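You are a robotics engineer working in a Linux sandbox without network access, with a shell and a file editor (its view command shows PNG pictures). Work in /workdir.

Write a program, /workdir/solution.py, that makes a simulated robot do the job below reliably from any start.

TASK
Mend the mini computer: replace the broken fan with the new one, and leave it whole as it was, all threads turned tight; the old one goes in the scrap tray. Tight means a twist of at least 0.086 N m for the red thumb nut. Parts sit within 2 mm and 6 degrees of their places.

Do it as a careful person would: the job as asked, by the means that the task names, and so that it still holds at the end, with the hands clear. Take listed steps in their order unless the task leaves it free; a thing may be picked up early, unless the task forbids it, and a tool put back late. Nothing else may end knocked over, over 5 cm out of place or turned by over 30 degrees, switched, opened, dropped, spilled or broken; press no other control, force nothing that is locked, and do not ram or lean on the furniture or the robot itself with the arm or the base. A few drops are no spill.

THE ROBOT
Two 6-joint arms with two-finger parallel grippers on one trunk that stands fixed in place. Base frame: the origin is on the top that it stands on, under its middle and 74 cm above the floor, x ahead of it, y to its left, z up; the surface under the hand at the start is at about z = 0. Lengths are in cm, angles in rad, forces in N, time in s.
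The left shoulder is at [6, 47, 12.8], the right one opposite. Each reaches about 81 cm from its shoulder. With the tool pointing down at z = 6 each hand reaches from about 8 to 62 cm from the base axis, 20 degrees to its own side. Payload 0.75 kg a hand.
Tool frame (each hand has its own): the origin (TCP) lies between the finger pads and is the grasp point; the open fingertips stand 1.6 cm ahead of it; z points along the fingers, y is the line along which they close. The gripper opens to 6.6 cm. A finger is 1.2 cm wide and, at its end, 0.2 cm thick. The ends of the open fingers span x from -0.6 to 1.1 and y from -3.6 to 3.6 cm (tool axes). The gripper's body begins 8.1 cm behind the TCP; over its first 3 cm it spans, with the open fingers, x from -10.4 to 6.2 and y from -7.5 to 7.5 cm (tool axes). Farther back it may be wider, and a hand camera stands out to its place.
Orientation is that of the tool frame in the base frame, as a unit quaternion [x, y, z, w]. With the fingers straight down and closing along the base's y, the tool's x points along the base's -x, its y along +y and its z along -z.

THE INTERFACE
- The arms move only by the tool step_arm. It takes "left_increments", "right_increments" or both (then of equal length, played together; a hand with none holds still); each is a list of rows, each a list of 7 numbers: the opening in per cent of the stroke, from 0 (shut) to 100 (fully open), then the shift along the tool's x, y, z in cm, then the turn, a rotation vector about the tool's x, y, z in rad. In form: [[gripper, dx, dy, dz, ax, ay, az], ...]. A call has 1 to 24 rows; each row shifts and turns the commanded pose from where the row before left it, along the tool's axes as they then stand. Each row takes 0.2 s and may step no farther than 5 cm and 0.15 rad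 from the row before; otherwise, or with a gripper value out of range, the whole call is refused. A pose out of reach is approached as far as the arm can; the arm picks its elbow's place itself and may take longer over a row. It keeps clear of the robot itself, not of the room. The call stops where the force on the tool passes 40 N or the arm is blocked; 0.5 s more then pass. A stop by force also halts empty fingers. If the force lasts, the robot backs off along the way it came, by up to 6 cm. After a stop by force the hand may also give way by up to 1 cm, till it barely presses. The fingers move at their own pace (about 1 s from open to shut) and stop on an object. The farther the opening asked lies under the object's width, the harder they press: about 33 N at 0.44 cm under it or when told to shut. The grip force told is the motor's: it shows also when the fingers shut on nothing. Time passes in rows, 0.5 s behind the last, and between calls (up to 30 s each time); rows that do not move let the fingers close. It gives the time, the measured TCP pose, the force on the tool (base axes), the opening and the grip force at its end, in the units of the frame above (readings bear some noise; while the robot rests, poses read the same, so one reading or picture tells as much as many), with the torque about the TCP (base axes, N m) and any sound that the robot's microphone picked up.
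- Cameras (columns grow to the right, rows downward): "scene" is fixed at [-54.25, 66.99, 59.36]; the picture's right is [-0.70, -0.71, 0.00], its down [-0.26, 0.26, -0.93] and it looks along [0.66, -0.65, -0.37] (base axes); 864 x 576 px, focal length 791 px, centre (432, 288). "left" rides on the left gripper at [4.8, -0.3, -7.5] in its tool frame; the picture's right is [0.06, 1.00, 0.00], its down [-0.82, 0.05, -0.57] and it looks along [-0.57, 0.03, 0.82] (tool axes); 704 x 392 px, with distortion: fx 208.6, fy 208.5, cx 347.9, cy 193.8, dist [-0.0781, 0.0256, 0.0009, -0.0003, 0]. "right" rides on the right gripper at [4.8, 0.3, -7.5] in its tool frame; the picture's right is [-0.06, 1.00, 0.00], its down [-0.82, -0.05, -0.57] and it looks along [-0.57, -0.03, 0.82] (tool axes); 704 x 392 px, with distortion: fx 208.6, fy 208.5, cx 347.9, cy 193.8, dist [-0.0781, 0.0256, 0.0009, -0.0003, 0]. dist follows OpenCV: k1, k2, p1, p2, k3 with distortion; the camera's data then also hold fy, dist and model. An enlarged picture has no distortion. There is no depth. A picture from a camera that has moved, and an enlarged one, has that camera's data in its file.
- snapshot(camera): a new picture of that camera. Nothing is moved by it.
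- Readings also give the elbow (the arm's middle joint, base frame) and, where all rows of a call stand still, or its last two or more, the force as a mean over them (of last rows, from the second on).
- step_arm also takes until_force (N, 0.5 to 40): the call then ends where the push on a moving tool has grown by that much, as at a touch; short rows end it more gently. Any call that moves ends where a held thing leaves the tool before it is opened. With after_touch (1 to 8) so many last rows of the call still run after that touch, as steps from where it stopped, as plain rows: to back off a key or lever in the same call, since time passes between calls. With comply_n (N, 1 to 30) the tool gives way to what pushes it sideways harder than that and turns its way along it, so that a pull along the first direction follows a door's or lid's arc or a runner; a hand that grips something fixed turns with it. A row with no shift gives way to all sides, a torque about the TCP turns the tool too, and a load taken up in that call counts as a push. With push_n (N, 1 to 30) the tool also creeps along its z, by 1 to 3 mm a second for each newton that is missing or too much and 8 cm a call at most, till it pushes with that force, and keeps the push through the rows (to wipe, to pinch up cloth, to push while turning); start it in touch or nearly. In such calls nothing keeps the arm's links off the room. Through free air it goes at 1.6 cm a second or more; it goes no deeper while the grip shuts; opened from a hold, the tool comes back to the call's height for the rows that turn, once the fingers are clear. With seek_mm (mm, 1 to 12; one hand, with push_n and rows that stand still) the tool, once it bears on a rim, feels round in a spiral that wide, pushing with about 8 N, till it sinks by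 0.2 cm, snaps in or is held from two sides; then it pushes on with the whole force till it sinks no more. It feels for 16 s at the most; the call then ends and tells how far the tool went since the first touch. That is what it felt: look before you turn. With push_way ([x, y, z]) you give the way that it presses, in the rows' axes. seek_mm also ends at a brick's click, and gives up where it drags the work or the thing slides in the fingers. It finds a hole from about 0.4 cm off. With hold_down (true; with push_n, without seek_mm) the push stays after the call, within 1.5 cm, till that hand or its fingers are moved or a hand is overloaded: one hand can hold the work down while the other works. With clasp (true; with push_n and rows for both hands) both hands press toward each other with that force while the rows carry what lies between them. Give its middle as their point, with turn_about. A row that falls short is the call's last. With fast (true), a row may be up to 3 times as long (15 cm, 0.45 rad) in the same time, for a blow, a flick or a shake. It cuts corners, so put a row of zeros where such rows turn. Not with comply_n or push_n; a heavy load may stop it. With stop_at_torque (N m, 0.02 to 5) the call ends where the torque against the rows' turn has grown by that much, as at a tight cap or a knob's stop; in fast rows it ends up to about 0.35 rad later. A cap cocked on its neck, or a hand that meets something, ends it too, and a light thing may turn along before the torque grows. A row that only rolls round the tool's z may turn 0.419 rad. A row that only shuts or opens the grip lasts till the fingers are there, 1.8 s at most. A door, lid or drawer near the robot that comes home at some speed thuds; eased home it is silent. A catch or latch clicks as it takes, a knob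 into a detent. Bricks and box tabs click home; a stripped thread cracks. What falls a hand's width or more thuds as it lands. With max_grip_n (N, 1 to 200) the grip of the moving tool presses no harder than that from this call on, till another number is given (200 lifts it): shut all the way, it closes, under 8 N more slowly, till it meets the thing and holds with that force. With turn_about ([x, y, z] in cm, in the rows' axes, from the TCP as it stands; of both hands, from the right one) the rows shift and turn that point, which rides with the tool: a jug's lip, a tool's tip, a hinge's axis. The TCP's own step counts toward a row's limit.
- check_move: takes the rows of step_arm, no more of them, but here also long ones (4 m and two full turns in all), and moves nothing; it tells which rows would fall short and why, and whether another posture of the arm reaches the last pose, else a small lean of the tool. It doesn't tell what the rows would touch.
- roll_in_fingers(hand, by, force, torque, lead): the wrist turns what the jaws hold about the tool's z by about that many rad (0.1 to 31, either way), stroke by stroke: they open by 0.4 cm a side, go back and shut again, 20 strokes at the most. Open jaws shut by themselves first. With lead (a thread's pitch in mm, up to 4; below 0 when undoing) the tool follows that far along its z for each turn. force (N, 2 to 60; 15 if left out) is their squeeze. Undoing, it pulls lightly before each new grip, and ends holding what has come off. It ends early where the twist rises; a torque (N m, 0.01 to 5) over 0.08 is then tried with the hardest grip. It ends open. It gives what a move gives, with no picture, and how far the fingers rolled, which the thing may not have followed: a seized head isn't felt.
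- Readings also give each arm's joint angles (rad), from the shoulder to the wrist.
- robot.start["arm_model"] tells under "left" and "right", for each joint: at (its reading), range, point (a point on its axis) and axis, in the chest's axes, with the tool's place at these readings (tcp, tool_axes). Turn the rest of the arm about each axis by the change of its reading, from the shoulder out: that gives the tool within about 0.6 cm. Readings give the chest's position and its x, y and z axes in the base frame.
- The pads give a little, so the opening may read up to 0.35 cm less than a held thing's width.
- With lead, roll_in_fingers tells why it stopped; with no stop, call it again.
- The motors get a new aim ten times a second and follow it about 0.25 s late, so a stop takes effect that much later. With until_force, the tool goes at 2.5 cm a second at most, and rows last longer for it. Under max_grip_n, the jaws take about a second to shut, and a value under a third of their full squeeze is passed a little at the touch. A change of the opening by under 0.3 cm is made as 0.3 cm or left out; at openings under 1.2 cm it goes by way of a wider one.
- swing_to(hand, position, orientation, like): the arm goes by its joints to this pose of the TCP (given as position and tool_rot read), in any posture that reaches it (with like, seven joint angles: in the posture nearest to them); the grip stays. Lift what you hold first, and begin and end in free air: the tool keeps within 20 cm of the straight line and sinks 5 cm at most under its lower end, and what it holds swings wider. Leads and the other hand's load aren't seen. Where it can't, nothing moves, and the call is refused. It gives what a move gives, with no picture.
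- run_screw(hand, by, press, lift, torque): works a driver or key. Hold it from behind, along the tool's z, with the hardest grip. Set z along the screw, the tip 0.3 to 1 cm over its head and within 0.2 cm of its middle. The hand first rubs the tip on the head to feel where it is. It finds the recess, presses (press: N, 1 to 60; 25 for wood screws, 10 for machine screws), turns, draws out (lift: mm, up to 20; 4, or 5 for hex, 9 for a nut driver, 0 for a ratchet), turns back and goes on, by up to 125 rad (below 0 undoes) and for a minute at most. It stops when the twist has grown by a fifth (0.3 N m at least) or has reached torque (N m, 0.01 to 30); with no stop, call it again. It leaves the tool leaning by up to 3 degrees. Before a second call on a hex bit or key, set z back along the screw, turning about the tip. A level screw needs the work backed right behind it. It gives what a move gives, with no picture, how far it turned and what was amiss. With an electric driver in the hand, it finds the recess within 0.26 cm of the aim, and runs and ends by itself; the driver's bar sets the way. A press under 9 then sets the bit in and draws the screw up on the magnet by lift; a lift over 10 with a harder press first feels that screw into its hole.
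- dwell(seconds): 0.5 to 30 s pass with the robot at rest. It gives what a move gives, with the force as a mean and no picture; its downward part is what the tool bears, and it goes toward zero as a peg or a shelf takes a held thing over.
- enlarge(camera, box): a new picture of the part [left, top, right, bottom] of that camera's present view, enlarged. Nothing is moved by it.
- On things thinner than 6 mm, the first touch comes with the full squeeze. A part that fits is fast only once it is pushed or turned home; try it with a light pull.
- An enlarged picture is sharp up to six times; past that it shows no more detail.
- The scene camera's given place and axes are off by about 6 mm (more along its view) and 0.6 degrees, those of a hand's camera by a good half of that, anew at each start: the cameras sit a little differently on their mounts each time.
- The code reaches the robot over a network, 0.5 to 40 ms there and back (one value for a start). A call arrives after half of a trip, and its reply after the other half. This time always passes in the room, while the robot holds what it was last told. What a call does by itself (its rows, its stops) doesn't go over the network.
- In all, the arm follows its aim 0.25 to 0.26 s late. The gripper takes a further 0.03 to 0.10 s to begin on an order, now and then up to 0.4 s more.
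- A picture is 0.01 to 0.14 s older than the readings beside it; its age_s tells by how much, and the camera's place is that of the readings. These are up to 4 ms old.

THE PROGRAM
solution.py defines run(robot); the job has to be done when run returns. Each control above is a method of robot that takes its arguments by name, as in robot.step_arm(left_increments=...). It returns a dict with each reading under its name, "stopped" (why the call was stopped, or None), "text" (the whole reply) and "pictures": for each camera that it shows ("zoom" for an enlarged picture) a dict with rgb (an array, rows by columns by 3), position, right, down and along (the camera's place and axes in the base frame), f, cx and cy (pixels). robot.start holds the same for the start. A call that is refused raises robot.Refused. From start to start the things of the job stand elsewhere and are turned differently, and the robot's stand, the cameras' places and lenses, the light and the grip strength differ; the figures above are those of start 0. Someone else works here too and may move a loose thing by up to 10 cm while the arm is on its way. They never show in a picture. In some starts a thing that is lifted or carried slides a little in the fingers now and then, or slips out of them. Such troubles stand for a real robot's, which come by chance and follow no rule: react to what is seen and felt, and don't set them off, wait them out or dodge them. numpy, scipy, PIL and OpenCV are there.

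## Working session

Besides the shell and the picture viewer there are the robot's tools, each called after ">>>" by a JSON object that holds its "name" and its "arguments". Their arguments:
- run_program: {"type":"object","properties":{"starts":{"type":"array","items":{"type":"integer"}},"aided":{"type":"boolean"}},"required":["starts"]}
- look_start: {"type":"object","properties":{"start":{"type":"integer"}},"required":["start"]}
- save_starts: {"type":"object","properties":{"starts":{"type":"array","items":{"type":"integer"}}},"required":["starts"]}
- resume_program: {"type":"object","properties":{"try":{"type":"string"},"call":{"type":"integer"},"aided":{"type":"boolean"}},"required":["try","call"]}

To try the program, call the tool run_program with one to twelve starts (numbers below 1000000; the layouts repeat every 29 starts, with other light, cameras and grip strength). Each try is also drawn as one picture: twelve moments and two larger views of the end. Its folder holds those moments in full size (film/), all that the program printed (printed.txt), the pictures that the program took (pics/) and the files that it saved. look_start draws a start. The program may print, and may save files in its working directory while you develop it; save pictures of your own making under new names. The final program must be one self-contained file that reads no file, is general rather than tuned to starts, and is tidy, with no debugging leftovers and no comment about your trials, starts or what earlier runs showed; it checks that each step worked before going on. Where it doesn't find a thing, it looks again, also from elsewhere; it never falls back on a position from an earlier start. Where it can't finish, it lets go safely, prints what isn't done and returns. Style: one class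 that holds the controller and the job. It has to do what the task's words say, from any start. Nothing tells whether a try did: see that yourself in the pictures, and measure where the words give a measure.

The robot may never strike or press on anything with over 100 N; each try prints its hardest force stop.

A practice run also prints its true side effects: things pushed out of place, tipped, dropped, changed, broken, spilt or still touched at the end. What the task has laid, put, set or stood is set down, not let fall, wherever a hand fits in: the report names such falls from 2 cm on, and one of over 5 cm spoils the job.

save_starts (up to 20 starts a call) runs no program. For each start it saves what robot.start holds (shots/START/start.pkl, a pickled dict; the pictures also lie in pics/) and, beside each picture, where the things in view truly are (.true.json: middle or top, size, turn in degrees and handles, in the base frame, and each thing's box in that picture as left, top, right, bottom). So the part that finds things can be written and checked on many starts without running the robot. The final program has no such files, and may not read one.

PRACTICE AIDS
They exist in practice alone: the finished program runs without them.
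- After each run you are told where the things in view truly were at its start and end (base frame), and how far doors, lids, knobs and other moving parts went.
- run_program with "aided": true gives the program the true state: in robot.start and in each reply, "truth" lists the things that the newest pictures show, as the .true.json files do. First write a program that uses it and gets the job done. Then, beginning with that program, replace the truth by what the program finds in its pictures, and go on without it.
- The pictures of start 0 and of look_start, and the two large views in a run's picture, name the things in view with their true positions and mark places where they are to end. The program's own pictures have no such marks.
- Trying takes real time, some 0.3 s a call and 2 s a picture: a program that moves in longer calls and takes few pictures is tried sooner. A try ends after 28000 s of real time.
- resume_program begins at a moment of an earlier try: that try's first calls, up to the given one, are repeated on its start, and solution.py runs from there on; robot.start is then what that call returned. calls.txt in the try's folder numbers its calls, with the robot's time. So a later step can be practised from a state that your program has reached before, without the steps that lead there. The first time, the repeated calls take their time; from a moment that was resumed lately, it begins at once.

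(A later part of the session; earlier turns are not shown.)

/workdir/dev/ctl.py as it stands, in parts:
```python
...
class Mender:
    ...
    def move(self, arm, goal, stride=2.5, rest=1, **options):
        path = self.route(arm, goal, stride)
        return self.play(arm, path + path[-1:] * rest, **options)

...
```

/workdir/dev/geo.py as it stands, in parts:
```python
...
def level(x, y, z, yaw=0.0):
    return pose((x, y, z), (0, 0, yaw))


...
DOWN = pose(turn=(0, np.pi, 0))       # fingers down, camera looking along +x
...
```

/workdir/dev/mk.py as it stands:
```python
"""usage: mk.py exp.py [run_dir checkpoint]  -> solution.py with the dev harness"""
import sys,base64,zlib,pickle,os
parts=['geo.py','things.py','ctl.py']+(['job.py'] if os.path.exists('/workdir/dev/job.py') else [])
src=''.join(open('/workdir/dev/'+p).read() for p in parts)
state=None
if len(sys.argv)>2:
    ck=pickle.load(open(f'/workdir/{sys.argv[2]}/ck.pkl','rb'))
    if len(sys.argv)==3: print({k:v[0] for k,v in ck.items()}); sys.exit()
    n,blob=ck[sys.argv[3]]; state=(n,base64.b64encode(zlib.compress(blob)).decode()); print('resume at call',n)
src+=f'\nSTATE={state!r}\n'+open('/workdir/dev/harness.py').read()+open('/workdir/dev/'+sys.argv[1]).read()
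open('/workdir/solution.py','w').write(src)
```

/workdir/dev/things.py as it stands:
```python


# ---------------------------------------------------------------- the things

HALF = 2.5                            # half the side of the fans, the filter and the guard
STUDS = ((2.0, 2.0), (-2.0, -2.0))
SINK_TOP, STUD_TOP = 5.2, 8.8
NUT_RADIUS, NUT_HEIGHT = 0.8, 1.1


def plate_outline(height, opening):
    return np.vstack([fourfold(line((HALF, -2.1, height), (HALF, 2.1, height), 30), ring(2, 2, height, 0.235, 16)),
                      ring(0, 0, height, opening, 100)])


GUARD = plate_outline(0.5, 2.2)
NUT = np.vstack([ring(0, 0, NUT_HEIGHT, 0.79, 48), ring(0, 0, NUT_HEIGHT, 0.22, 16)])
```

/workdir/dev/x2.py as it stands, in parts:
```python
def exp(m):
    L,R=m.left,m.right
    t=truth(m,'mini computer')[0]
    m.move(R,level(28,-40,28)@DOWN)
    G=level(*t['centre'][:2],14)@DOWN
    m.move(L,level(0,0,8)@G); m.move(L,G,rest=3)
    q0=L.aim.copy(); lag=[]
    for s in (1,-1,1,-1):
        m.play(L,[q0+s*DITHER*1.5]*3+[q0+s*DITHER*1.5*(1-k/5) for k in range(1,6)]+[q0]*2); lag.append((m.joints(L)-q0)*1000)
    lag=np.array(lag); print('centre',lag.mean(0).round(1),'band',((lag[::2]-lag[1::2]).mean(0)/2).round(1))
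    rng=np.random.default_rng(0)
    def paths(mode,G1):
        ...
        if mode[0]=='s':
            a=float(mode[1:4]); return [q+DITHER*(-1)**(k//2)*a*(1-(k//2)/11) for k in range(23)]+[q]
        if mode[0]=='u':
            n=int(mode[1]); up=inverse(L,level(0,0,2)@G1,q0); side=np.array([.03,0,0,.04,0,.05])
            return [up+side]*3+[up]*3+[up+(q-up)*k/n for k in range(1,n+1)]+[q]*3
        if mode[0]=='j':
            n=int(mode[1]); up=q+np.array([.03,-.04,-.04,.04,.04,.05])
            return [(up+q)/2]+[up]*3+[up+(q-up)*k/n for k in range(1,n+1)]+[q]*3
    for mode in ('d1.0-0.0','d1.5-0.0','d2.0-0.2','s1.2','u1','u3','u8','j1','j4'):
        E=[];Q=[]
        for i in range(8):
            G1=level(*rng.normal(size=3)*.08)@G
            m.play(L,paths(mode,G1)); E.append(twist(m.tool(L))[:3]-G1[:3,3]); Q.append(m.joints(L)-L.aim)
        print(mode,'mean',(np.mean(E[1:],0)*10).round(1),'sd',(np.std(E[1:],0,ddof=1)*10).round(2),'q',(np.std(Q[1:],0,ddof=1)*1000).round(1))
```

>>> {"name": "run_program", "arguments": {"starts": [13,6,9], "aided": true}}

```text
start 13: the program ran to its end; ended at 103 s after 24 calls; force stops 0; side effects: none; picture: runs/010_start13/film.png
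truly, at the start (base frame, cm): mini computer middle [22.1, 8.7, 4.4], turned -104.0 degrees; new fan middle [18.7, -8.7, 0.8], turned -28.0 degrees; dust filter middle [22.1, 8.7, 7.0], turned -104.0 degrees; finger guard middle [22.1, 8.7, 7.5], turned -104.0 degrees; red thumb nut middle [20.6, 11.2, 8.3], turned -104.0 degrees; red thumb nut middle [23.5, 6.3, 8.3], turned -104.0 degrees; broken fan middle [22.1, 8.7, 5.9], turned -104.0 degrees; scrap tray top [34.9, -15.4, 0.4], turned 165.0 degrees; scrap tray middle [34.9, -15.4, 1.4], turned 165.0 degrees; leaflet middle [55.8, 5.5, 13.3], turned -89.0 degrees
truly, at the end (base frame, cm): mini computer middle [22.1, 8.7, 4.4], turned -104.0 degrees; new fan middle [18.7, -8.7, 0.8], turned -28.0 degrees; dust filter middle [22.1, 8.7, 7.0], turned -104.0 degrees; finger guard middle [22.1, 8.7, 7.5], turned -104.0 degrees; red thumb nut middle [20.6, 11.2, 8.3], turned -104.0 degrees; red thumb nut middle [23.5, 6.3, 8.3], turned -104.0 degrees; broken fan middle [22.1, 8.7, 5.9], turned -104.0 degrees; scrap tray top [34.9, -15.4, 0.4], turned 165.0 degrees; scrap tray middle [34.9, -15.4, 1.4], turned 165.0 degrees; leaflet middle [55.8, 5.5, 13.3], turned -89.0 degrees
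centre [-0.5  9.7 -7.1 -4.1  8.2  3.4] band [ 4.6 10.2 -6.8  3.3  0.6  3.8]
d1.0-0.0 mean [ 1.2 -0.5 -2.3] sd [1.11 0.41 0.72] q [2.1 1.7 3.6 2.2 3.  2.6]
d1.5-0.0 mean [ 0.8 -1.2 -1.8] sd [0.82 0.86 0.77] q [1.  3.3 3.9 1.7 2.3 2.4]
Traceback (most recent call last):
  File "solution.py", line 494, in run
    try: exp(m)
         ~~~^^^
  File "solution.py", line 525, in exp
    m.play(L,paths(mode,G1)); E.append(twist(m.tool(L))[:3]-G1[:3,3]); Q.append(m.joints(L)-L.aim)
    ~~~~~~^^^^^^^^^^^^^^^^^^
  File "solution.py", line 364, in play
    self.now = self.robot.step_arm(**{arm.hand + '_increments': rows}, **options)
               ~~~~~~~~~~~~~~~~~~~^^^^^^^^^^^^^^^^^^^^^^^^^^^^^^^^^^^^^^^^^^^^^^^
  File "solution.py", line 470, in g
    s.n+=1; r=f(**k)
              ~^^^^^
Refused: row 2 steps farther than a row can; nothing moved

start 6: the program ran to its end; ended at 3 s after 1 calls; force stops 0; side effects: none; picture: runs/010_start6/film.png
truly, at the start (base frame, cm): mini computer middle [34.5, -0.6, 4.4], turned -98.0 degrees; new fan middle [14.4, -1.6, 0.8], turned 46.0 degrees; dust filter middle [34.5, -0.6, 7.0], turned -98.0 degrees; finger guard middle [34.5, -0.6, 7.5], turned -98.0 degrees; red thumb nut middle [32.8, 1.6, 8.3], turned -98.0 degrees; red thumb nut middle [36.3, -2.9, 8.3], turned -98.0 degrees; broken fan middle [34.5, -0.6, 5.9], turned -98.0 degrees; scrap tray top [34.8, -19.6, 0.4], turned -54.0 degrees; scrap tray middle [34.8, -19.6, 1.4], turned -54.0 degrees; leaflet middle [58.3, 7.4, 13.3], turned -81.0 degrees
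truly, at the end (base frame, cm): mini computer middle [34.5, -0.6, 4.4], turned -98.0 degrees; new fan middle [14.4, -1.6, 0.8], turned 46.0 degrees; dust filter middle [34.5, -0.6, 7.0], turned -98.0 degrees; finger guard middle [34.5, -0.6, 7.5], turned -98.0 degrees; red thumb nut middle [32.8, 1.6, 8.3], turned -98.0 degrees; red thumb nut middle [36.3, -2.9, 8.3], turned -98.0 degrees; broken fan middle [34.5, -0.6, 5.9], turned -98.0 degrees; scrap tray top [34.8, -19.6, 0.4], turned -54.0 degrees; leaflet middle [58.3, 7.4, 13.3], turned -81.0 degrees; scrap tray middle [34.8, -19.6, 1.4], turned -54.0 degrees
Traceback (most recent call last):
  File "solution.py", line 494, in run
    try: exp(m)
         ~~~^^^
  File "solution.py", line 502, in exp
    m.move(L,level(0,0,8)@G); m.move(L,G,rest=3)
    ~~~~~~^^^^^^^^^^^^^^^^^^
  File "solution.py", line 390, in move
    path = self.route(arm, goal, stride)
  File "solution.py", line 380, in route
    raise RuntimeError('a place is out of reach')
RuntimeError: a place is out of reach

start 9: the program ran to its end; ended at 61 s after 16 calls; force stops 0; side effects: none; picture: runs/010_start9/film.png
truly, at the start (base frame, cm): mini computer middle [15.7, 13.7, 4.4], turned -33.0 degrees; new fan middle [14.3, -4.9, 0.8], turned 88.0 degrees; dust filter middle [15.7, 13.7, 7.0], turned -33.0 degrees; finger guard middle [15.7, 13.7, 7.5], turned -33.0 degrees; red thumb nut middle [12.9, 13.2, 8.3], turned -33.0 degrees; red thumb nut middle [18.5, 14.3, 8.3], turned -33.0 degrees; broken fan middle [15.7, 13.7, 5.9], turned -33.0 degrees; scrap tray top [18.7, -23.4, 0.4], turned -56.0 degrees; leaflet middle [43.5, -3.8, 13.3], turned -82.0 degrees; scrap tray middle [18.7, -23.4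, 1.4], turned -56.0 degrees
truly, at the end (base frame, cm): mini computer middle [15.7, 13.7, 4.4], turned -33.0 degrees; new fan middle [14.3, -4.9, 0.8], turned 88.0 degrees; dust filter middle [15.7, 13.7, 7.0], turned -33.0 degrees; finger guard middle [15.7, 13.7, 7.5], turned -33.0 degrees; red thumb nut middle [12.9, 13.2, 8.3], turned -33.0 degrees; broken fan middle [15.7, 13.7, 5.9], turned -33.0 degrees; scrap tray top [18.7, -23.4, 0.4], turned -56.0 degrees; leaflet middle [43.5, -3.8, 13.3], turned -82.0 degrees; scrap tray middle [18.7, -23.4, 1.4], turned -56.0 degrees
centre [  1.1   5.6   2.5 -11.2   0.2   1.9] band [ 4.3  9.  -8.2  2.2  3.   7.1]
d1.0-0.0 mean [ 1.4  1.2 -2.3] sd [0.37 0.58 0.17] q [0.6 1.6 1.7 1.4 2.1 2.1]
Traceback (most recent call last):
  File "solution.py", line 494, in run
    try: exp(m)
         ~~~^^^
  File "solution.py", line 525, in exp
    m.play(L,paths(mode,G1)); E.append(twist(m.tool(L))[:3]-G1[:3,3]); Q.append(m.joints(L)-L.aim)
    ~~~~~~^^^^^^^^^^^^^^^^^^
  File "solution.py", line 364, in play
    self.now = self.robot.step_arm(**{arm.hand + '_increments': rows}, **options)
               ~~~~~~~~~~~~~~~~~~~^^^^^^^^^^^^^^^^^^^^^^^^^^^^^^^^^^^^^^^^^^^^^^^
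  File "solution.py", line 470, in g
    s.n+=1; r=f(**k)
              ~^^^^^
Refused: row 2 steps farther than a row can; nothing moved
```

```bash
cd /workdir
python3 - <<'E'
s=open('/workdir/dev/x2.py').read()
s=s.replace("m.move(R,level(28,-40,28)@DOWN)","""if t['centre'][1]<0: L,R=R,L
    m.move(R,level(28,-40 if R.hand=='right' else 40,28)@DOWN)""").replace("level(0,0,8)@G","level(0,0,4)@G")
s=s.replace("('d1.0-0.0','d1.5-0.0','d2.0-0.2','s1.2','u1','u3','u8','j1','j4')","('d0.7-0.0','d1.0-0.3','s0.9','u1','u3','u8','j1','j4')").replace("range(8):","range(9):")
open('/workdir/dev/x2.py','w').write(s)
E
python3 dev/mk.py x2.py
```

```text
(no output)
```

>>> {"name": "run_program", "arguments": {"starts": [13,6,9], "aided": true}}

```text
start 13: the program ran to its end; ended at 289 s after 79 calls; force stops 0; side effects: none; picture: runs/011_start13/film.png
truly, at the start (base frame, cm): mini computer middle [22.1, 8.7, 4.4], turned -104.0 degrees; new fan middle [18.7, -8.7, 0.8], turned -28.0 degrees; dust filter middle [22.1, 8.7, 7.0], turned -104.0 degrees; finger guard middle [22.1, 8.7, 7.5], turned -104.0 degrees; red thumb nut middle [20.6, 11.2, 8.3], turned -104.0 degrees; red thumb nut middle [23.5, 6.3, 8.3], turned -104.0 degrees; broken fan middle [22.1, 8.7, 5.9], turned -104.0 degrees; scrap tray top [34.9, -15.4, 0.4], turned 165.0 degrees; scrap tray middle [34.9, -15.4, 1.4], turned 165.0 degrees; leaflet middle [55.8, 5.5, 13.3], turned -89.0 degrees
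truly, at the end (base frame, cm): mini computer middle [22.1, 8.7, 4.4], turned -104.0 degrees; new fan middle [18.7, -8.7, 0.8], turned -28.0 degrees; dust filter middle [22.1, 8.7, 7.0], turned -104.0 degrees; finger guard middle [22.1, 8.7, 7.5], turned -104.0 degrees; red thumb nut middle [20.6, 11.2, 8.3], turned -104.0 degrees; red thumb nut middle [23.5, 6.3, 8.3], turned -104.0 degrees; broken fan middle [22.1, 8.7, 5.9], turned -104.0 degrees; scrap tray top [34.9, -15.4, 0.4], turned 165.0 degrees; scrap tray middle [34.9, -15.4, 1.4], turned 165.0 degrees; leaflet middle [55.8, 5.5, 13.3], turned -89.0 degrees
centre [ 1.3  9.7 -6.1 -5.2  7.3  1.5] band [ 3.3 10.  -7.1  3.5  0.7  2.5]
d0.7-0.0 mean [ 0.9 -0.2 -2. ] sd [0.71 0.61 1.22] q [1.6 2.3 3.8 1.5 4.2 1.9]
d1.0-0.3 mean [ 0.5 -1.1 -1.4] sd [0.57 0.79 0.6 ] q [1.6 1.3 1.3 2.5 3.5 1.5]
s0.9 mean [ 0.8 -2.3 -1. ] sd [1.15 1.1  0.9 ] q [2.5 2.2 3.5 2.9 2.7 2.8]
u1 mean [ 0.4 -3.6  2.8] sd [1.24 1.08 2.19] q [2.8 2.6 7.6 2.2 5.1 2.9]
u3 mean [-0.  -4.3  4. ] sd [1.27 0.57 1.02] q [3.4 1.5 2.8 1.2 4.2 3.4]
u8 mean [-0.  -4.   2.8] sd [0.99 0.36 1.08] q [2.6 2.2 3.1 2.3 2.5 3.8]
j1 mean [-1.  -5.3  4.3] sd [1.21 0.72 1.45] q [2.7 2.4 4.7 2.4 4.9 3.5]
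j4 mean [-0.4 -4.   4.2] sd [1.23 0.68 0.53] q [2.8 3.1 5.6 1.5 3.6 3.1]

start 6: the program ran to its end; ended at 291 s after 79 calls; force stops 0; side effects: none; picture: runs/011_start6/film.png
truly, at the start (base frame, cm): mini computer middle [34.5, -0.6, 4.4], turned -98.0 degrees; new fan middle [14.4, -1.6, 0.8], turned 46.0 degrees; dust filter middle [34.5, -0.6, 7.0], turned -98.0 degrees; finger guard middle [34.5, -0.6, 7.5], turned -98.0 degrees; red thumb nut middle [32.8, 1.6, 8.3], turned -98.0 degrees; red thumb nut middle [36.3, -2.9, 8.3], turned -98.0 degrees; broken fan middle [34.5, -0.6, 5.9], turned -98.0 degrees; scrap tray top [34.8, -19.6, 0.4], turned -54.0 degrees; scrap tray middle [34.8, -19.6, 1.4], turned -54.0 degrees; leaflet middle [58.3, 7.4, 13.3], turned -81.0 degrees
truly, at the end (base frame, cm): mini computer middle [34.5, -0.6, 4.4], turned -98.0 degrees; new fan middle [14.4, -1.6, 0.8], turned 46.0 degrees; dust filter middle [34.5, -0.6, 7.0], turned -98.0 degrees; finger guard middle [34.5, -0.6, 7.5], turned -98.0 degrees; red thumb nut middle [32.8, 1.6, 8.3], turned -98.0 degrees; red thumb nut middle [36.3, -2.9, 8.3], turned -98.0 degrees; broken fan middle [34.5, -0.6, 5.9], turned -98.0 degrees; scrap tray top [34.8, -19.6, 0.4], turned -54.0 degrees; scrap tray middle [34.8, -19.6, 1.4], turned -54.0 degrees; leaflet middle [58.3, 7.4, 13.3], turned -81.0 degrees
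centre [ -0.2  15.2 -12.   -3.3   7.    1.5] band [ 6.  10.9  0.4  1.9 -3.8  4.3]
d0.7-0.0 mean [ 0.1  0.  -4. ] sd [0.55 0.6  2.58] q [0.9 4.2 3.9 0.7 4.6 0.7]
d1.0-0.3 mean [-0.2 -0.5 -2.7] sd [0.46 0.7  2.11] q [0.8 2.2 5.6 1.2 4.2 2.2]
s0.9 mean [ 0.3 -0.4 -4.5] sd [0.77 0.73 1.92] q [1.1 4.2 4.2 1.  4.1 1.2]
u1 mean [-0.5  1.7 -7.1] sd [0.61 0.42 2.84] q [ 1.4  3.2 11.8  1.8  8.8  1.9]
u3 mean [-0.9  1.5 -5.7] sd [1.23 0.62 2.05] q [2.1 3.6 7.4 1.8 5.1 2.5]
u8 mean [-0.3  1.3 -7.3] sd [0.46 0.38 1.62] q [1.  2.7 7.  2.  5.8 0.9]
j1 mean [-1.6  0.9  4.8] sd [1.07 1.03 2.  ] q [ 1.6  6.4 15.6  1.2  9.4  1.8]
j4 mean [-3.1  2.3  5.7] sd [0.37 0.69 0.78] q [1.  4.2 7.4 1.8 4.  2.1]

start 9: the program ran to its end; ended at 289 s after 79 calls; force stops 0; side effects: none; picture: runs/011_start9/film.png
truly, at the start (base frame, cm): mini computer middle [15.7, 13.7, 4.4], turned -33.0 degrees; new fan middle [14.3, -4.9, 0.8], turned 88.0 degrees; dust filter middle [15.7, 13.7, 7.0], turned -33.0 degrees; finger guard middle [15.7, 13.7, 7.5], turned -33.0 degrees; red thumb nut middle [12.9, 13.2, 8.3], turned -33.0 degrees; red thumb nut middle [18.5, 14.3, 8.3], turned -33.0 degrees; broken fan middle [15.7, 13.7, 5.9], turned -33.0 degrees; scrap tray top [18.7, -23.4, 0.4], turned -56.0 degrees; leaflet middle [43.5, -3.8, 13.3], turned -82.0 degrees; scrap tray middle [18.7, -23.4, 1.4], turned -56.0 degrees
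truly, at the end (base frame, cm): mini computer middle [15.7, 13.7, 4.4], turned -33.0 degrees; new fan middle [14.3, -4.9, 0.8], turned 88.0 degrees; dust filter middle [15.7, 13.7, 7.0], turned -33.0 degrees; finger guard middle [15.7, 13.7, 7.5], turned -33.0 degrees; red thumb nut middle [12.9, 13.2, 8.3], turned -33.0 degrees; broken fan middle [15.7, 13.7, 5.9], turned -33.0 degrees; scrap tray top [18.7, -23.4, 0.4], turned -56.0 degrees; leaflet middle [43.5, -3.8, 13.3], turned -82.0 degrees; scrap tray middle [18.7, -23.4, 1.4], turned -56.0 degrees
centre [  1.5   4.7   3.1 -10.9  -0.5   4.8] band [ 4.5  9.1 -8.1  2.2  2.7  4.9]
d0.7-0.0 mean [ 0.7  1.2 -1.6] sd [0.41 0.54 0.67] q [1.1 1.8 1.4 1.6 3.2 2.8]
d1.0-0.3 mean [ 0.6  0.9 -0.2] sd [0.37 0.73 0.25] q [1.4 0.6 1.3 1.3 2.8 3.5]
s0.9 mean [ 1.7  0.5 -0.3] sd [0.38 0.72 0.41] q [1.1 1.3 2.3 1.1 1.6 2.7]
u1 mean [ 0.5 -1.2  5.2] sd [0.69 0.43 0.55] q [1.7 1.8 2.2 1.2 2.3 2.1]
u3 mean [ 1.2 -1.1  5.2] sd [0.53 0.42 0.48] q [1.1 1.  2.2 1.7 2.6 1.4]
u8 mean [ 1.1 -1.5  6. ] sd [0.31 0.38 0.38] q [1.8 0.9 2.  2.2 1.9 3.7]
j1 mean [ 0.6 -1.5  6. ] sd [0.45 0.39 0.34] q [1.9 1.5 2.6 1.8 2.2 3.9]
j4 mean [ 0.6 -1.2  5.5] sd [0.43 0.3  0.69] q [1.3 2.3 2.2 1.3 2.9 2.2]
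```

```bash
cd /workdir; ls; ls dev runs; wc -l dev/*.py
```

```text
dev
m1.png
m2.png
pics
runs
shots
solution.py
start0
summ.py
dev:
T2.npy
a1.py
a2.py
a3.py
a4.py
a5.py
a6.py
a7.py
ctl.py
e1.py
e2.py
e3.py
e4.py
geo.py
harness.py
kin.py
mk.py
mont.py
things.py
vis0.py
x1.py
x2.py

runs:
003_start1
004_start1
005_start1
006_start1
007_start13
008_start13
009_start13
010_start13
010_start6
010_start9
011_start13
011_start6
011_start9
   17 dev/a1.py
   22 dev/a2.py
   42 dev/a3.py
   16 dev/a4.py
    8 dev/a5.py
   11 dev/a6.py
   52 dev/a7.py
  146 dev/ctl.py
   32 dev/e1.py
   32 dev/e2.py
   30 dev/e3.py
   11 dev/e4.py
  297 dev/geo.py
   34 dev/harness.py
   32 dev/kin.py
   11 dev/mk.py
    8 dev/mont.py
   17 dev/things.py
   59 dev/vis0.py
   42 dev/x1.py
   31 dev/x2.py
  950 total
```

```bash
cd /workdir; cat dev/geo.py dev/things.py
```

```text
"""Replace the fan of the mini computer.

Lengths are in cm, angles in rad.  A pose is a 4 x 4 matrix.  A thing's own frame has its origin
in the middle of its underside.
"""
from types import SimpleNamespace

import cv2
import numpy as np
from scipy.optimize import least_squares
from scipy.spatial.transform import Rotation


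# ---------------------------------------------------------------- poses

def pose(shift=(0, 0, 0), turn=(0, 0, 0)):
    """Pose from a position and a rotation vector."""
    T = np.eye(4)
    T[:3, :3] = Rotation.from_rotvec(turn).as_matrix()
    T[:3, 3] = shift
    return T


def level(x, y, z, yaw=0.0):
    return pose((x, y, z), (0, 0, yaw))


def inv(T):
    out = np.eye(4)
    out[:3, :3] = T[:3, :3].T
    out[:3, 3] = -T[:3, :3].T @ T[:3, 3]
    return out


def apply(T, points):
    return np.asarray(points, float) @ T[:3, :3].T + T[:3, 3]


def turn_of(T):
    return Rotation.from_matrix(T[:3, :3]).as_rotvec()


def yaw_of(T):
    return np.arctan2(T[1, 0], T[0, 0])


def tilt_of(T):
    return np.arccos(min(1.0, T[2, 2]))


def twist(T):
    """Position and rotation vector of a pose, as six numbers."""
    return np.r_[T[:3, 3], turn_of(T)]


def nudge(T, step):
    return T @ pose(step[:3], step[3:])


def wrap(angle, period=2 * np.pi):
    return (angle + period / 2) % period - period / 2


DOWN = pose(turn=(0, np.pi, 0))       # fingers down, camera looking along +x


# ---------------------------------------------------------------- kinematics

JOINTS = [0, 1, 3, 4, 5, 6]           # the readings that belong to real joints


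def forward(arm, q):
    """Tool pose and Jacobian at the joint angles q."""
    R, t, axes, points = np.eye(3), np.zeros(3), [], []
    turns = Rotation.from_rotvec(arm.axes * (q - arm.zero)[:, None]).as_matrix()
    for axis, point, turn in zip(arm.axes, arm.points, turns):
        axes.append(R @ axis)
        points.append(R @ point + t)
        t = t + R @ (point - turn @ point)
        R = R @ turn
    T = np.eye(4)
    T[:3, :3], T[:3, 3] = R, t
    T = T @ arm.tool
    return T, np.vstack([np.cross(axes, T[:3, 3] - np.array(points)).T, np.transpose(axes)])


def inverse(arm, goal, q):
    """Joint angles near q that give the tool pose, or None."""
    q = np.array(q, float)
    for _ in range(60):
        T, jacobian = forward(arm, q)
        miss = np.r_[goal[:3, 3] - T[:3, 3], turn_of(goal @ inv(T))]
        if np.abs(miss).max() < 1e-6:
            return q
        step = np.linalg.lstsq(jacobian, miss, rcond=None)[0]
        q += step * min(1.0, 0.3 / np.abs(step).max())
    return None


# ---------------------------------------------------------------- outlines
# An outline is an array of edge points: position, tangent and the normal of the face that must
# be turned to the camera for the point to show.

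UP = (0, 0, 1)


def line(a, b, n, face=UP):
    a, b = np.array(a, float), np.array(b, float)
    along = (np.arange(n) + 0.5) / n
    return np.c_[a + np.outer(along, b - a), np.tile(np.r_[(b - a) / np.linalg.norm(b - a), face], (n, 1))]


def ring(x, y, z, radius, n, side=0):
    """A level circle; side is 1 for the foot of an outer wall and -1 for that of an inner wall."""
    a = (np.arange(n) + 0.5) / n * 2 * np.pi
    c, s, o = np.cos(a), np.sin(a), np.zeros(n)
    return np.c_[x + radius * c, y + radius * s, o + z, -s, c, o, side * c, side * s, o + (side == 0)]


def moved(T, outline):
    R = T[:3, :3].T
    return np.c_[apply(T, outline[:, :3]), outline[:, 3:6] @ R, outline[:, 6:] @ R]


def fourfold(*outlines):
    return np.vstack([moved(level(0, 0, 0, k * np.pi / 2), o) for k in range(4) for o in outlines])


def block(half_x, half_y, low, high):
    return np.array([(x, y, z) for x in (-half_x, half_x) for y in (-half_y, half_y) for z in (low, high)])


def drum(x, y, radius, low, high):
    return np.vstack([ring(x, y, z, radius, 16)[:, :3] for z in (low, high)])


TIP = 1.6                             # fingertips ahead of the TCP
TIP_NEAR, TIP_FAR, TIP_THICK = 0.871, -0.132, 0.155


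def finger_outline(width):
    parts = []
    for s in (1, -1):
        near, far = np.array([TIP_NEAR, s * width / 2, TIP]), np.array([TIP_FAR, s * width / 2, TIP])
        back = near + (0, s * TIP_THICK, 0)
        up_back, up_far = np.array([0.182, s * 0.509, -1]), np.array([-0.349, s * 0.098, -1])
        face = (1, 0, -1)
        parts += [line(0.9 * near + 0.1 * far, 0.1 * near + 0.9 * far, 20, face),
                  line(back + 0.08 * up_back, back + 0.9 * up_back, 20, face),
                  line(far + 0.1 * up_far, far + 2.0 * up_far, 20, face)]
    return np.vstack(parts)


def finger_solids(width):
    """Corner points of convex solids that cover what the fingers hide from the hand camera."""
    solids = []
    for s in (1, -1):
        y = width / 2
        tip = [(TIP_NEAR, y, TIP), (TIP_FAR, y, TIP), (TIP_NEAR, y + TIP_THICK, TIP),
               (1.8, y + 2.7, -3.4), (-2.6, y + 0.6, -5.4), (1.9, y + 0.5, -4.0)]
        root = [(2.85, y + 0.5, -4.2), (2.85, y + 3.6, -4.2), (-2.6, y + 0.6, -5.4),
                (2.0, y + 6.0, -6.0), (2.0, y + 0.5, -7.0)]
        solids += [np.array(tip) * (1, s, 1), np.array(root) * (1, s, 1)]
    return solids


# ---------------------------------------------------------------- pictures

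def project(pic, points):
    """Pixels of points that are given in the camera's frame."""
    u = points[..., :2] / np.maximum(points[..., 2:], 0.05)
    if pic.get('dist') is not None:
        k1, k2, p1, p2, k3 = pic['dist']
        x, y = u[..., 0], u[..., 1]
        r2 = np.minimum(x * x + y * y, 6.0)
        s = 1 + r2 * (k1 + r2 * (k2 + r2 * k3))
        u = np.stack([x * s + 2 * p1 * x * y + p2 * (r2 + 2 * x * x),
                      y * s + 2 * p2 * x * y + p1 * (r2 + 2 * y * y)], -1)
    return u * (pic['f'], pic.get('fy', pic['f'])) + (pic['cx'] - 0.5, pic['cy'] - 0.5)


def view_of(pic, camera, solids=()):
    """A picture made ready for edge finding; solids (camera frame) hide what lies behind them."""
    rgb = np.asarray(pic['rgb'])
    view = SimpleNamespace(pic=pic, camera=camera, rgb=rgb, free=np.ones(rgb.shape[:2], np.uint8))
    view.smooth = cv2.GaussianBlur(np.sqrt(rgb.astype(np.float32) * 255 + 255), (0, 0), 0.8)
    view.free[:3] = view.free[-3:] = view.free[:, :3] = view.free[:, -3:] = 0
    return hiding(view, solids)


def hiding(view, solids):
    """The same view with more solids (camera frame) masked out."""
    free = view.free.copy()
    for solid in solids:
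        hull = cv2.convexHull(np.clip(project(view.pic, solid), -20000, 20000).round().astype(np.int32))
        cv2.fillConvexPoly(free, hull, 0)
        cv2.polylines(free, [hull], True, 0, 7)
    return SimpleNamespace(**{**vars(view), 'free': free})


def showing(view, outline, T):
    """The points of an outline that the view shows, with the thing at T in the camera's frame."""
    seen = moved(T, outline)
    u = project(view.pic, seen[:, :3]).round().astype(int)
    h, w = view.free.shape
    ok = (seen[:, 2] > 1) & (u >= 0).all(1) & (u[:, 0] < w) & (u[:, 1] < h)
    ok &= (seen[:, :3] * seen[:, 6:]).sum(1) < -0.06 * np.linalg.norm(seen[:, :3], axis=1)
    ok[ok] = view.free[u[ok, 1], u[ok, 0]] > 0
    return outline[ok]


def nearest_edges(view, outline, T, reach):
    """Search across each outline point for a picture edge: its pixel, the normal, and if found."""
    u = project(view.pic, apply(T, outline[:, :3]))
    along = project(view.pic, apply(T, outline[:, :3] + 0.01 * outline[:, 3:6])) - u
    along /= np.linalg.norm(along, axis=1, keepdims=True) + 1e-12
    normal = np.c_[along[:, 1], -along[:, 0]]
    steps = np.arange(-reach - 1, reach + 1.01, 0.5)
    grid = (u[:, None, None] + steps[None, :, None, None] * normal[:, None, None]
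            + np.array([-1.5, 0, 1.5])[None, None, :, None] * along[:, None, None])
    grid = grid.astype(np.float32).reshape(len(u), -1, 2)
    strip = cv2.remap(view.smooth, grid[..., 0], grid[..., 1], cv2.INTER_LINEAR, borderMode=cv2.BORDER_REPLICATE)
    strip = strip.reshape(len(u), len(steps), 3, 3).mean(2)
    slope = np.linalg.norm(strip[:, 2:] - strip[:, :-2], axis=2)
    steps, inner = steps[1:-1], slope[:, 1:-1]
    peaks = (inner >= slope[:, 2:]) & (inner > slope[:, :-2]) & (inner > 2.0)
    merit = peaks * np.sqrt(inner) * np.exp(-0.5 * (steps[1:-1] / (0.7 * reach)) ** 2)
    k, i = merit.argmax(1) + 1, np.arange(len(u))
    a, b, c = slope[i, k - 1], slope[i, k], slope[i, k + 1]
    offset = steps[k] + 0.25 * np.clip((a - c) / np.minimum(a - 2 * b + c, -1e-9), -1, 1)
    return u + offset[:, None] * normal, normal, merit.max(1) > 0


def fit(view, outline, start, spread, reaches=(6, 4, 3, 2, 2)):
    """Fit a thing's pose (camera frame) to the picture's edges.

    spread tells how far the pose may lie from start, along and about the thing's own axes.
    Gives the pose and the share of the visible outline that lies on edges.
    """
    T, prior = start, np.diag(1 / np.square(spread))
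    for reach in reaches:
        seen = showing(view, outline, T)
        if len(seen) < 12:
            return T, 0.0
        points = seen[:, :3]
        edge, normal, found = nearest_edges(view, seen, T, reach)
        for _ in range(3):
            u = project(view.pic, apply(T, points))
            miss = ((edge - u) * normal).sum(1)
            slopes = np.stack([((project(view.pic, apply(nudge(T, d), points)) - u) * normal).sum(1)
                               for d in np.eye(6) * 1e-4], 1) * 1e4
            weight = found / (1 + (miss / (0.25 * reach)) ** 2) / (0.5 * reach) ** 2
            T = nudge(T, np.linalg.solve(slopes.T @ (slopes * weight[:, None]) + prior,
                                         slopes.T @ (weight * miss) - prior @ twist(inv(start) @ T)))
    return T, float(np.mean(found & (np.abs(miss) < 0.8)))


def from_above(view, frame, half, cell):
    """The picture laid out on a square of the xy plane of frame, and which cells it shows."""
    g = np.arange(-half, half + cell / 2, cell)
    x, y = np.meshgrid(g, g)
    points = apply(inv(view.camera) @ frame, np.stack([x, y, 0 * x], -1))
    u = project(view.pic, points).astype(np.float32)
    blur = 0.4 * cell * view.pic['f'] / max(np.median(points[..., 2]), 5.0)
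    smooth = cv2.GaussianBlur(view.smooth, (0, 0), blur) if blur > 0.8 else view.smooth
    shown = cv2.remap(view.free, u[..., 0], u[..., 1], cv2.INTER_NEAREST) * (points[..., 2] > 1)
    return cv2.remap(smooth, u[..., 0], u[..., 1], cv2.INTER_LINEAR, borderMode=cv2.BORDER_REPLICATE), shown


def matches(view, outline, height, frame, reach, yaws, cell=0.06, count=3):
    """Poses on the plane of frame where the outline's edges at that height lie on picture edges."""
    flat = outline[(np.abs(outline[:, 2] - height) < 0.16) & (outline[:, 8] > 0.5)]
    size = int(np.ceil(np.hypot(flat[:, 0], flat[:, 1]).max() / cell)) + 1
    steps = int(np.ceil(reach / cell))
    image, shown = from_above(view, frame @ level(0, 0, height), (size + steps) * cell, cell)
    gx, gy = (cv2.Sobel(image, cv2.CV_32F, *d, scale=1 / 8) for d in ((1, 0), (0, 1)))
    gain = shown / ((gx * gx + gy * gy).sum(2) + 9.0)
    field = np.dstack([(gx * gx - gy * gy).sum(2) * gain, 2 * (gx * gy).sum(2) * gain]).astype(np.float32)
    field = cv2.GaussianBlur(field, (0, 0), 0.7)
    scores = []
    for yaw in yaws:
        turned = moved(level(0, 0, 0, yaw), flat)
        col, row = (turned[:, :2] / cell + size).round().astype(int).T
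        tx, ty = turned[:, 3], turned[:, 4]
        stencil = np.zeros((2 * size + 1, 2 * size + 1, 2), np.float32)
        np.add.at(stencil, (row, col), np.c_[ty * ty - tx * tx, -2 * tx * ty] / len(flat))
        scores.append(cv2.matchTemplate(field, stencil, cv2.TM_CCORR))
    best, which = np.max(scores, 0), np.argmax(scores, 0)
    found = []
    for _ in range(count):
        row, col = np.unravel_index(best.argmax(), best.shape)
        if best[row, col] <= 0:
            break
        found.append((frame @ level((col - steps) * cell, (row - steps) * cell, 0, yaws[which[row, col]]),
                      float(best[row, col])))
        cv2.circle(best, (int(col), int(row)), int(0.6 / cell), 0, -1)
    return found


# ---------------------------------------------------------------- the things

HALF = 2.5                            # half the side of the fans, the filter and the guard
STUDS = ((2.0, 2.0), (-2.0, -2.0))
SINK_TOP, STUD_TOP = 5.2, 8.8
NUT_RADIUS, NUT_HEIGHT = 0.8, 1.1


def plate_outline(height, opening):
    return np.vstack([fourfold(line((HALF, -2.1, height), (HALF, 2.1, height), 30), ring(2, 2, height, 0.235, 16)),
                      ring(0, 0, height, opening, 100)])


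GUARD = plate_outline(0.5, 2.2)
NUT = np.vstack([ring(0, 0, NUT_HEIGHT, 0.79, 48), ring(0, 0, NUT_HEIGHT, 0.22, 16)])
```

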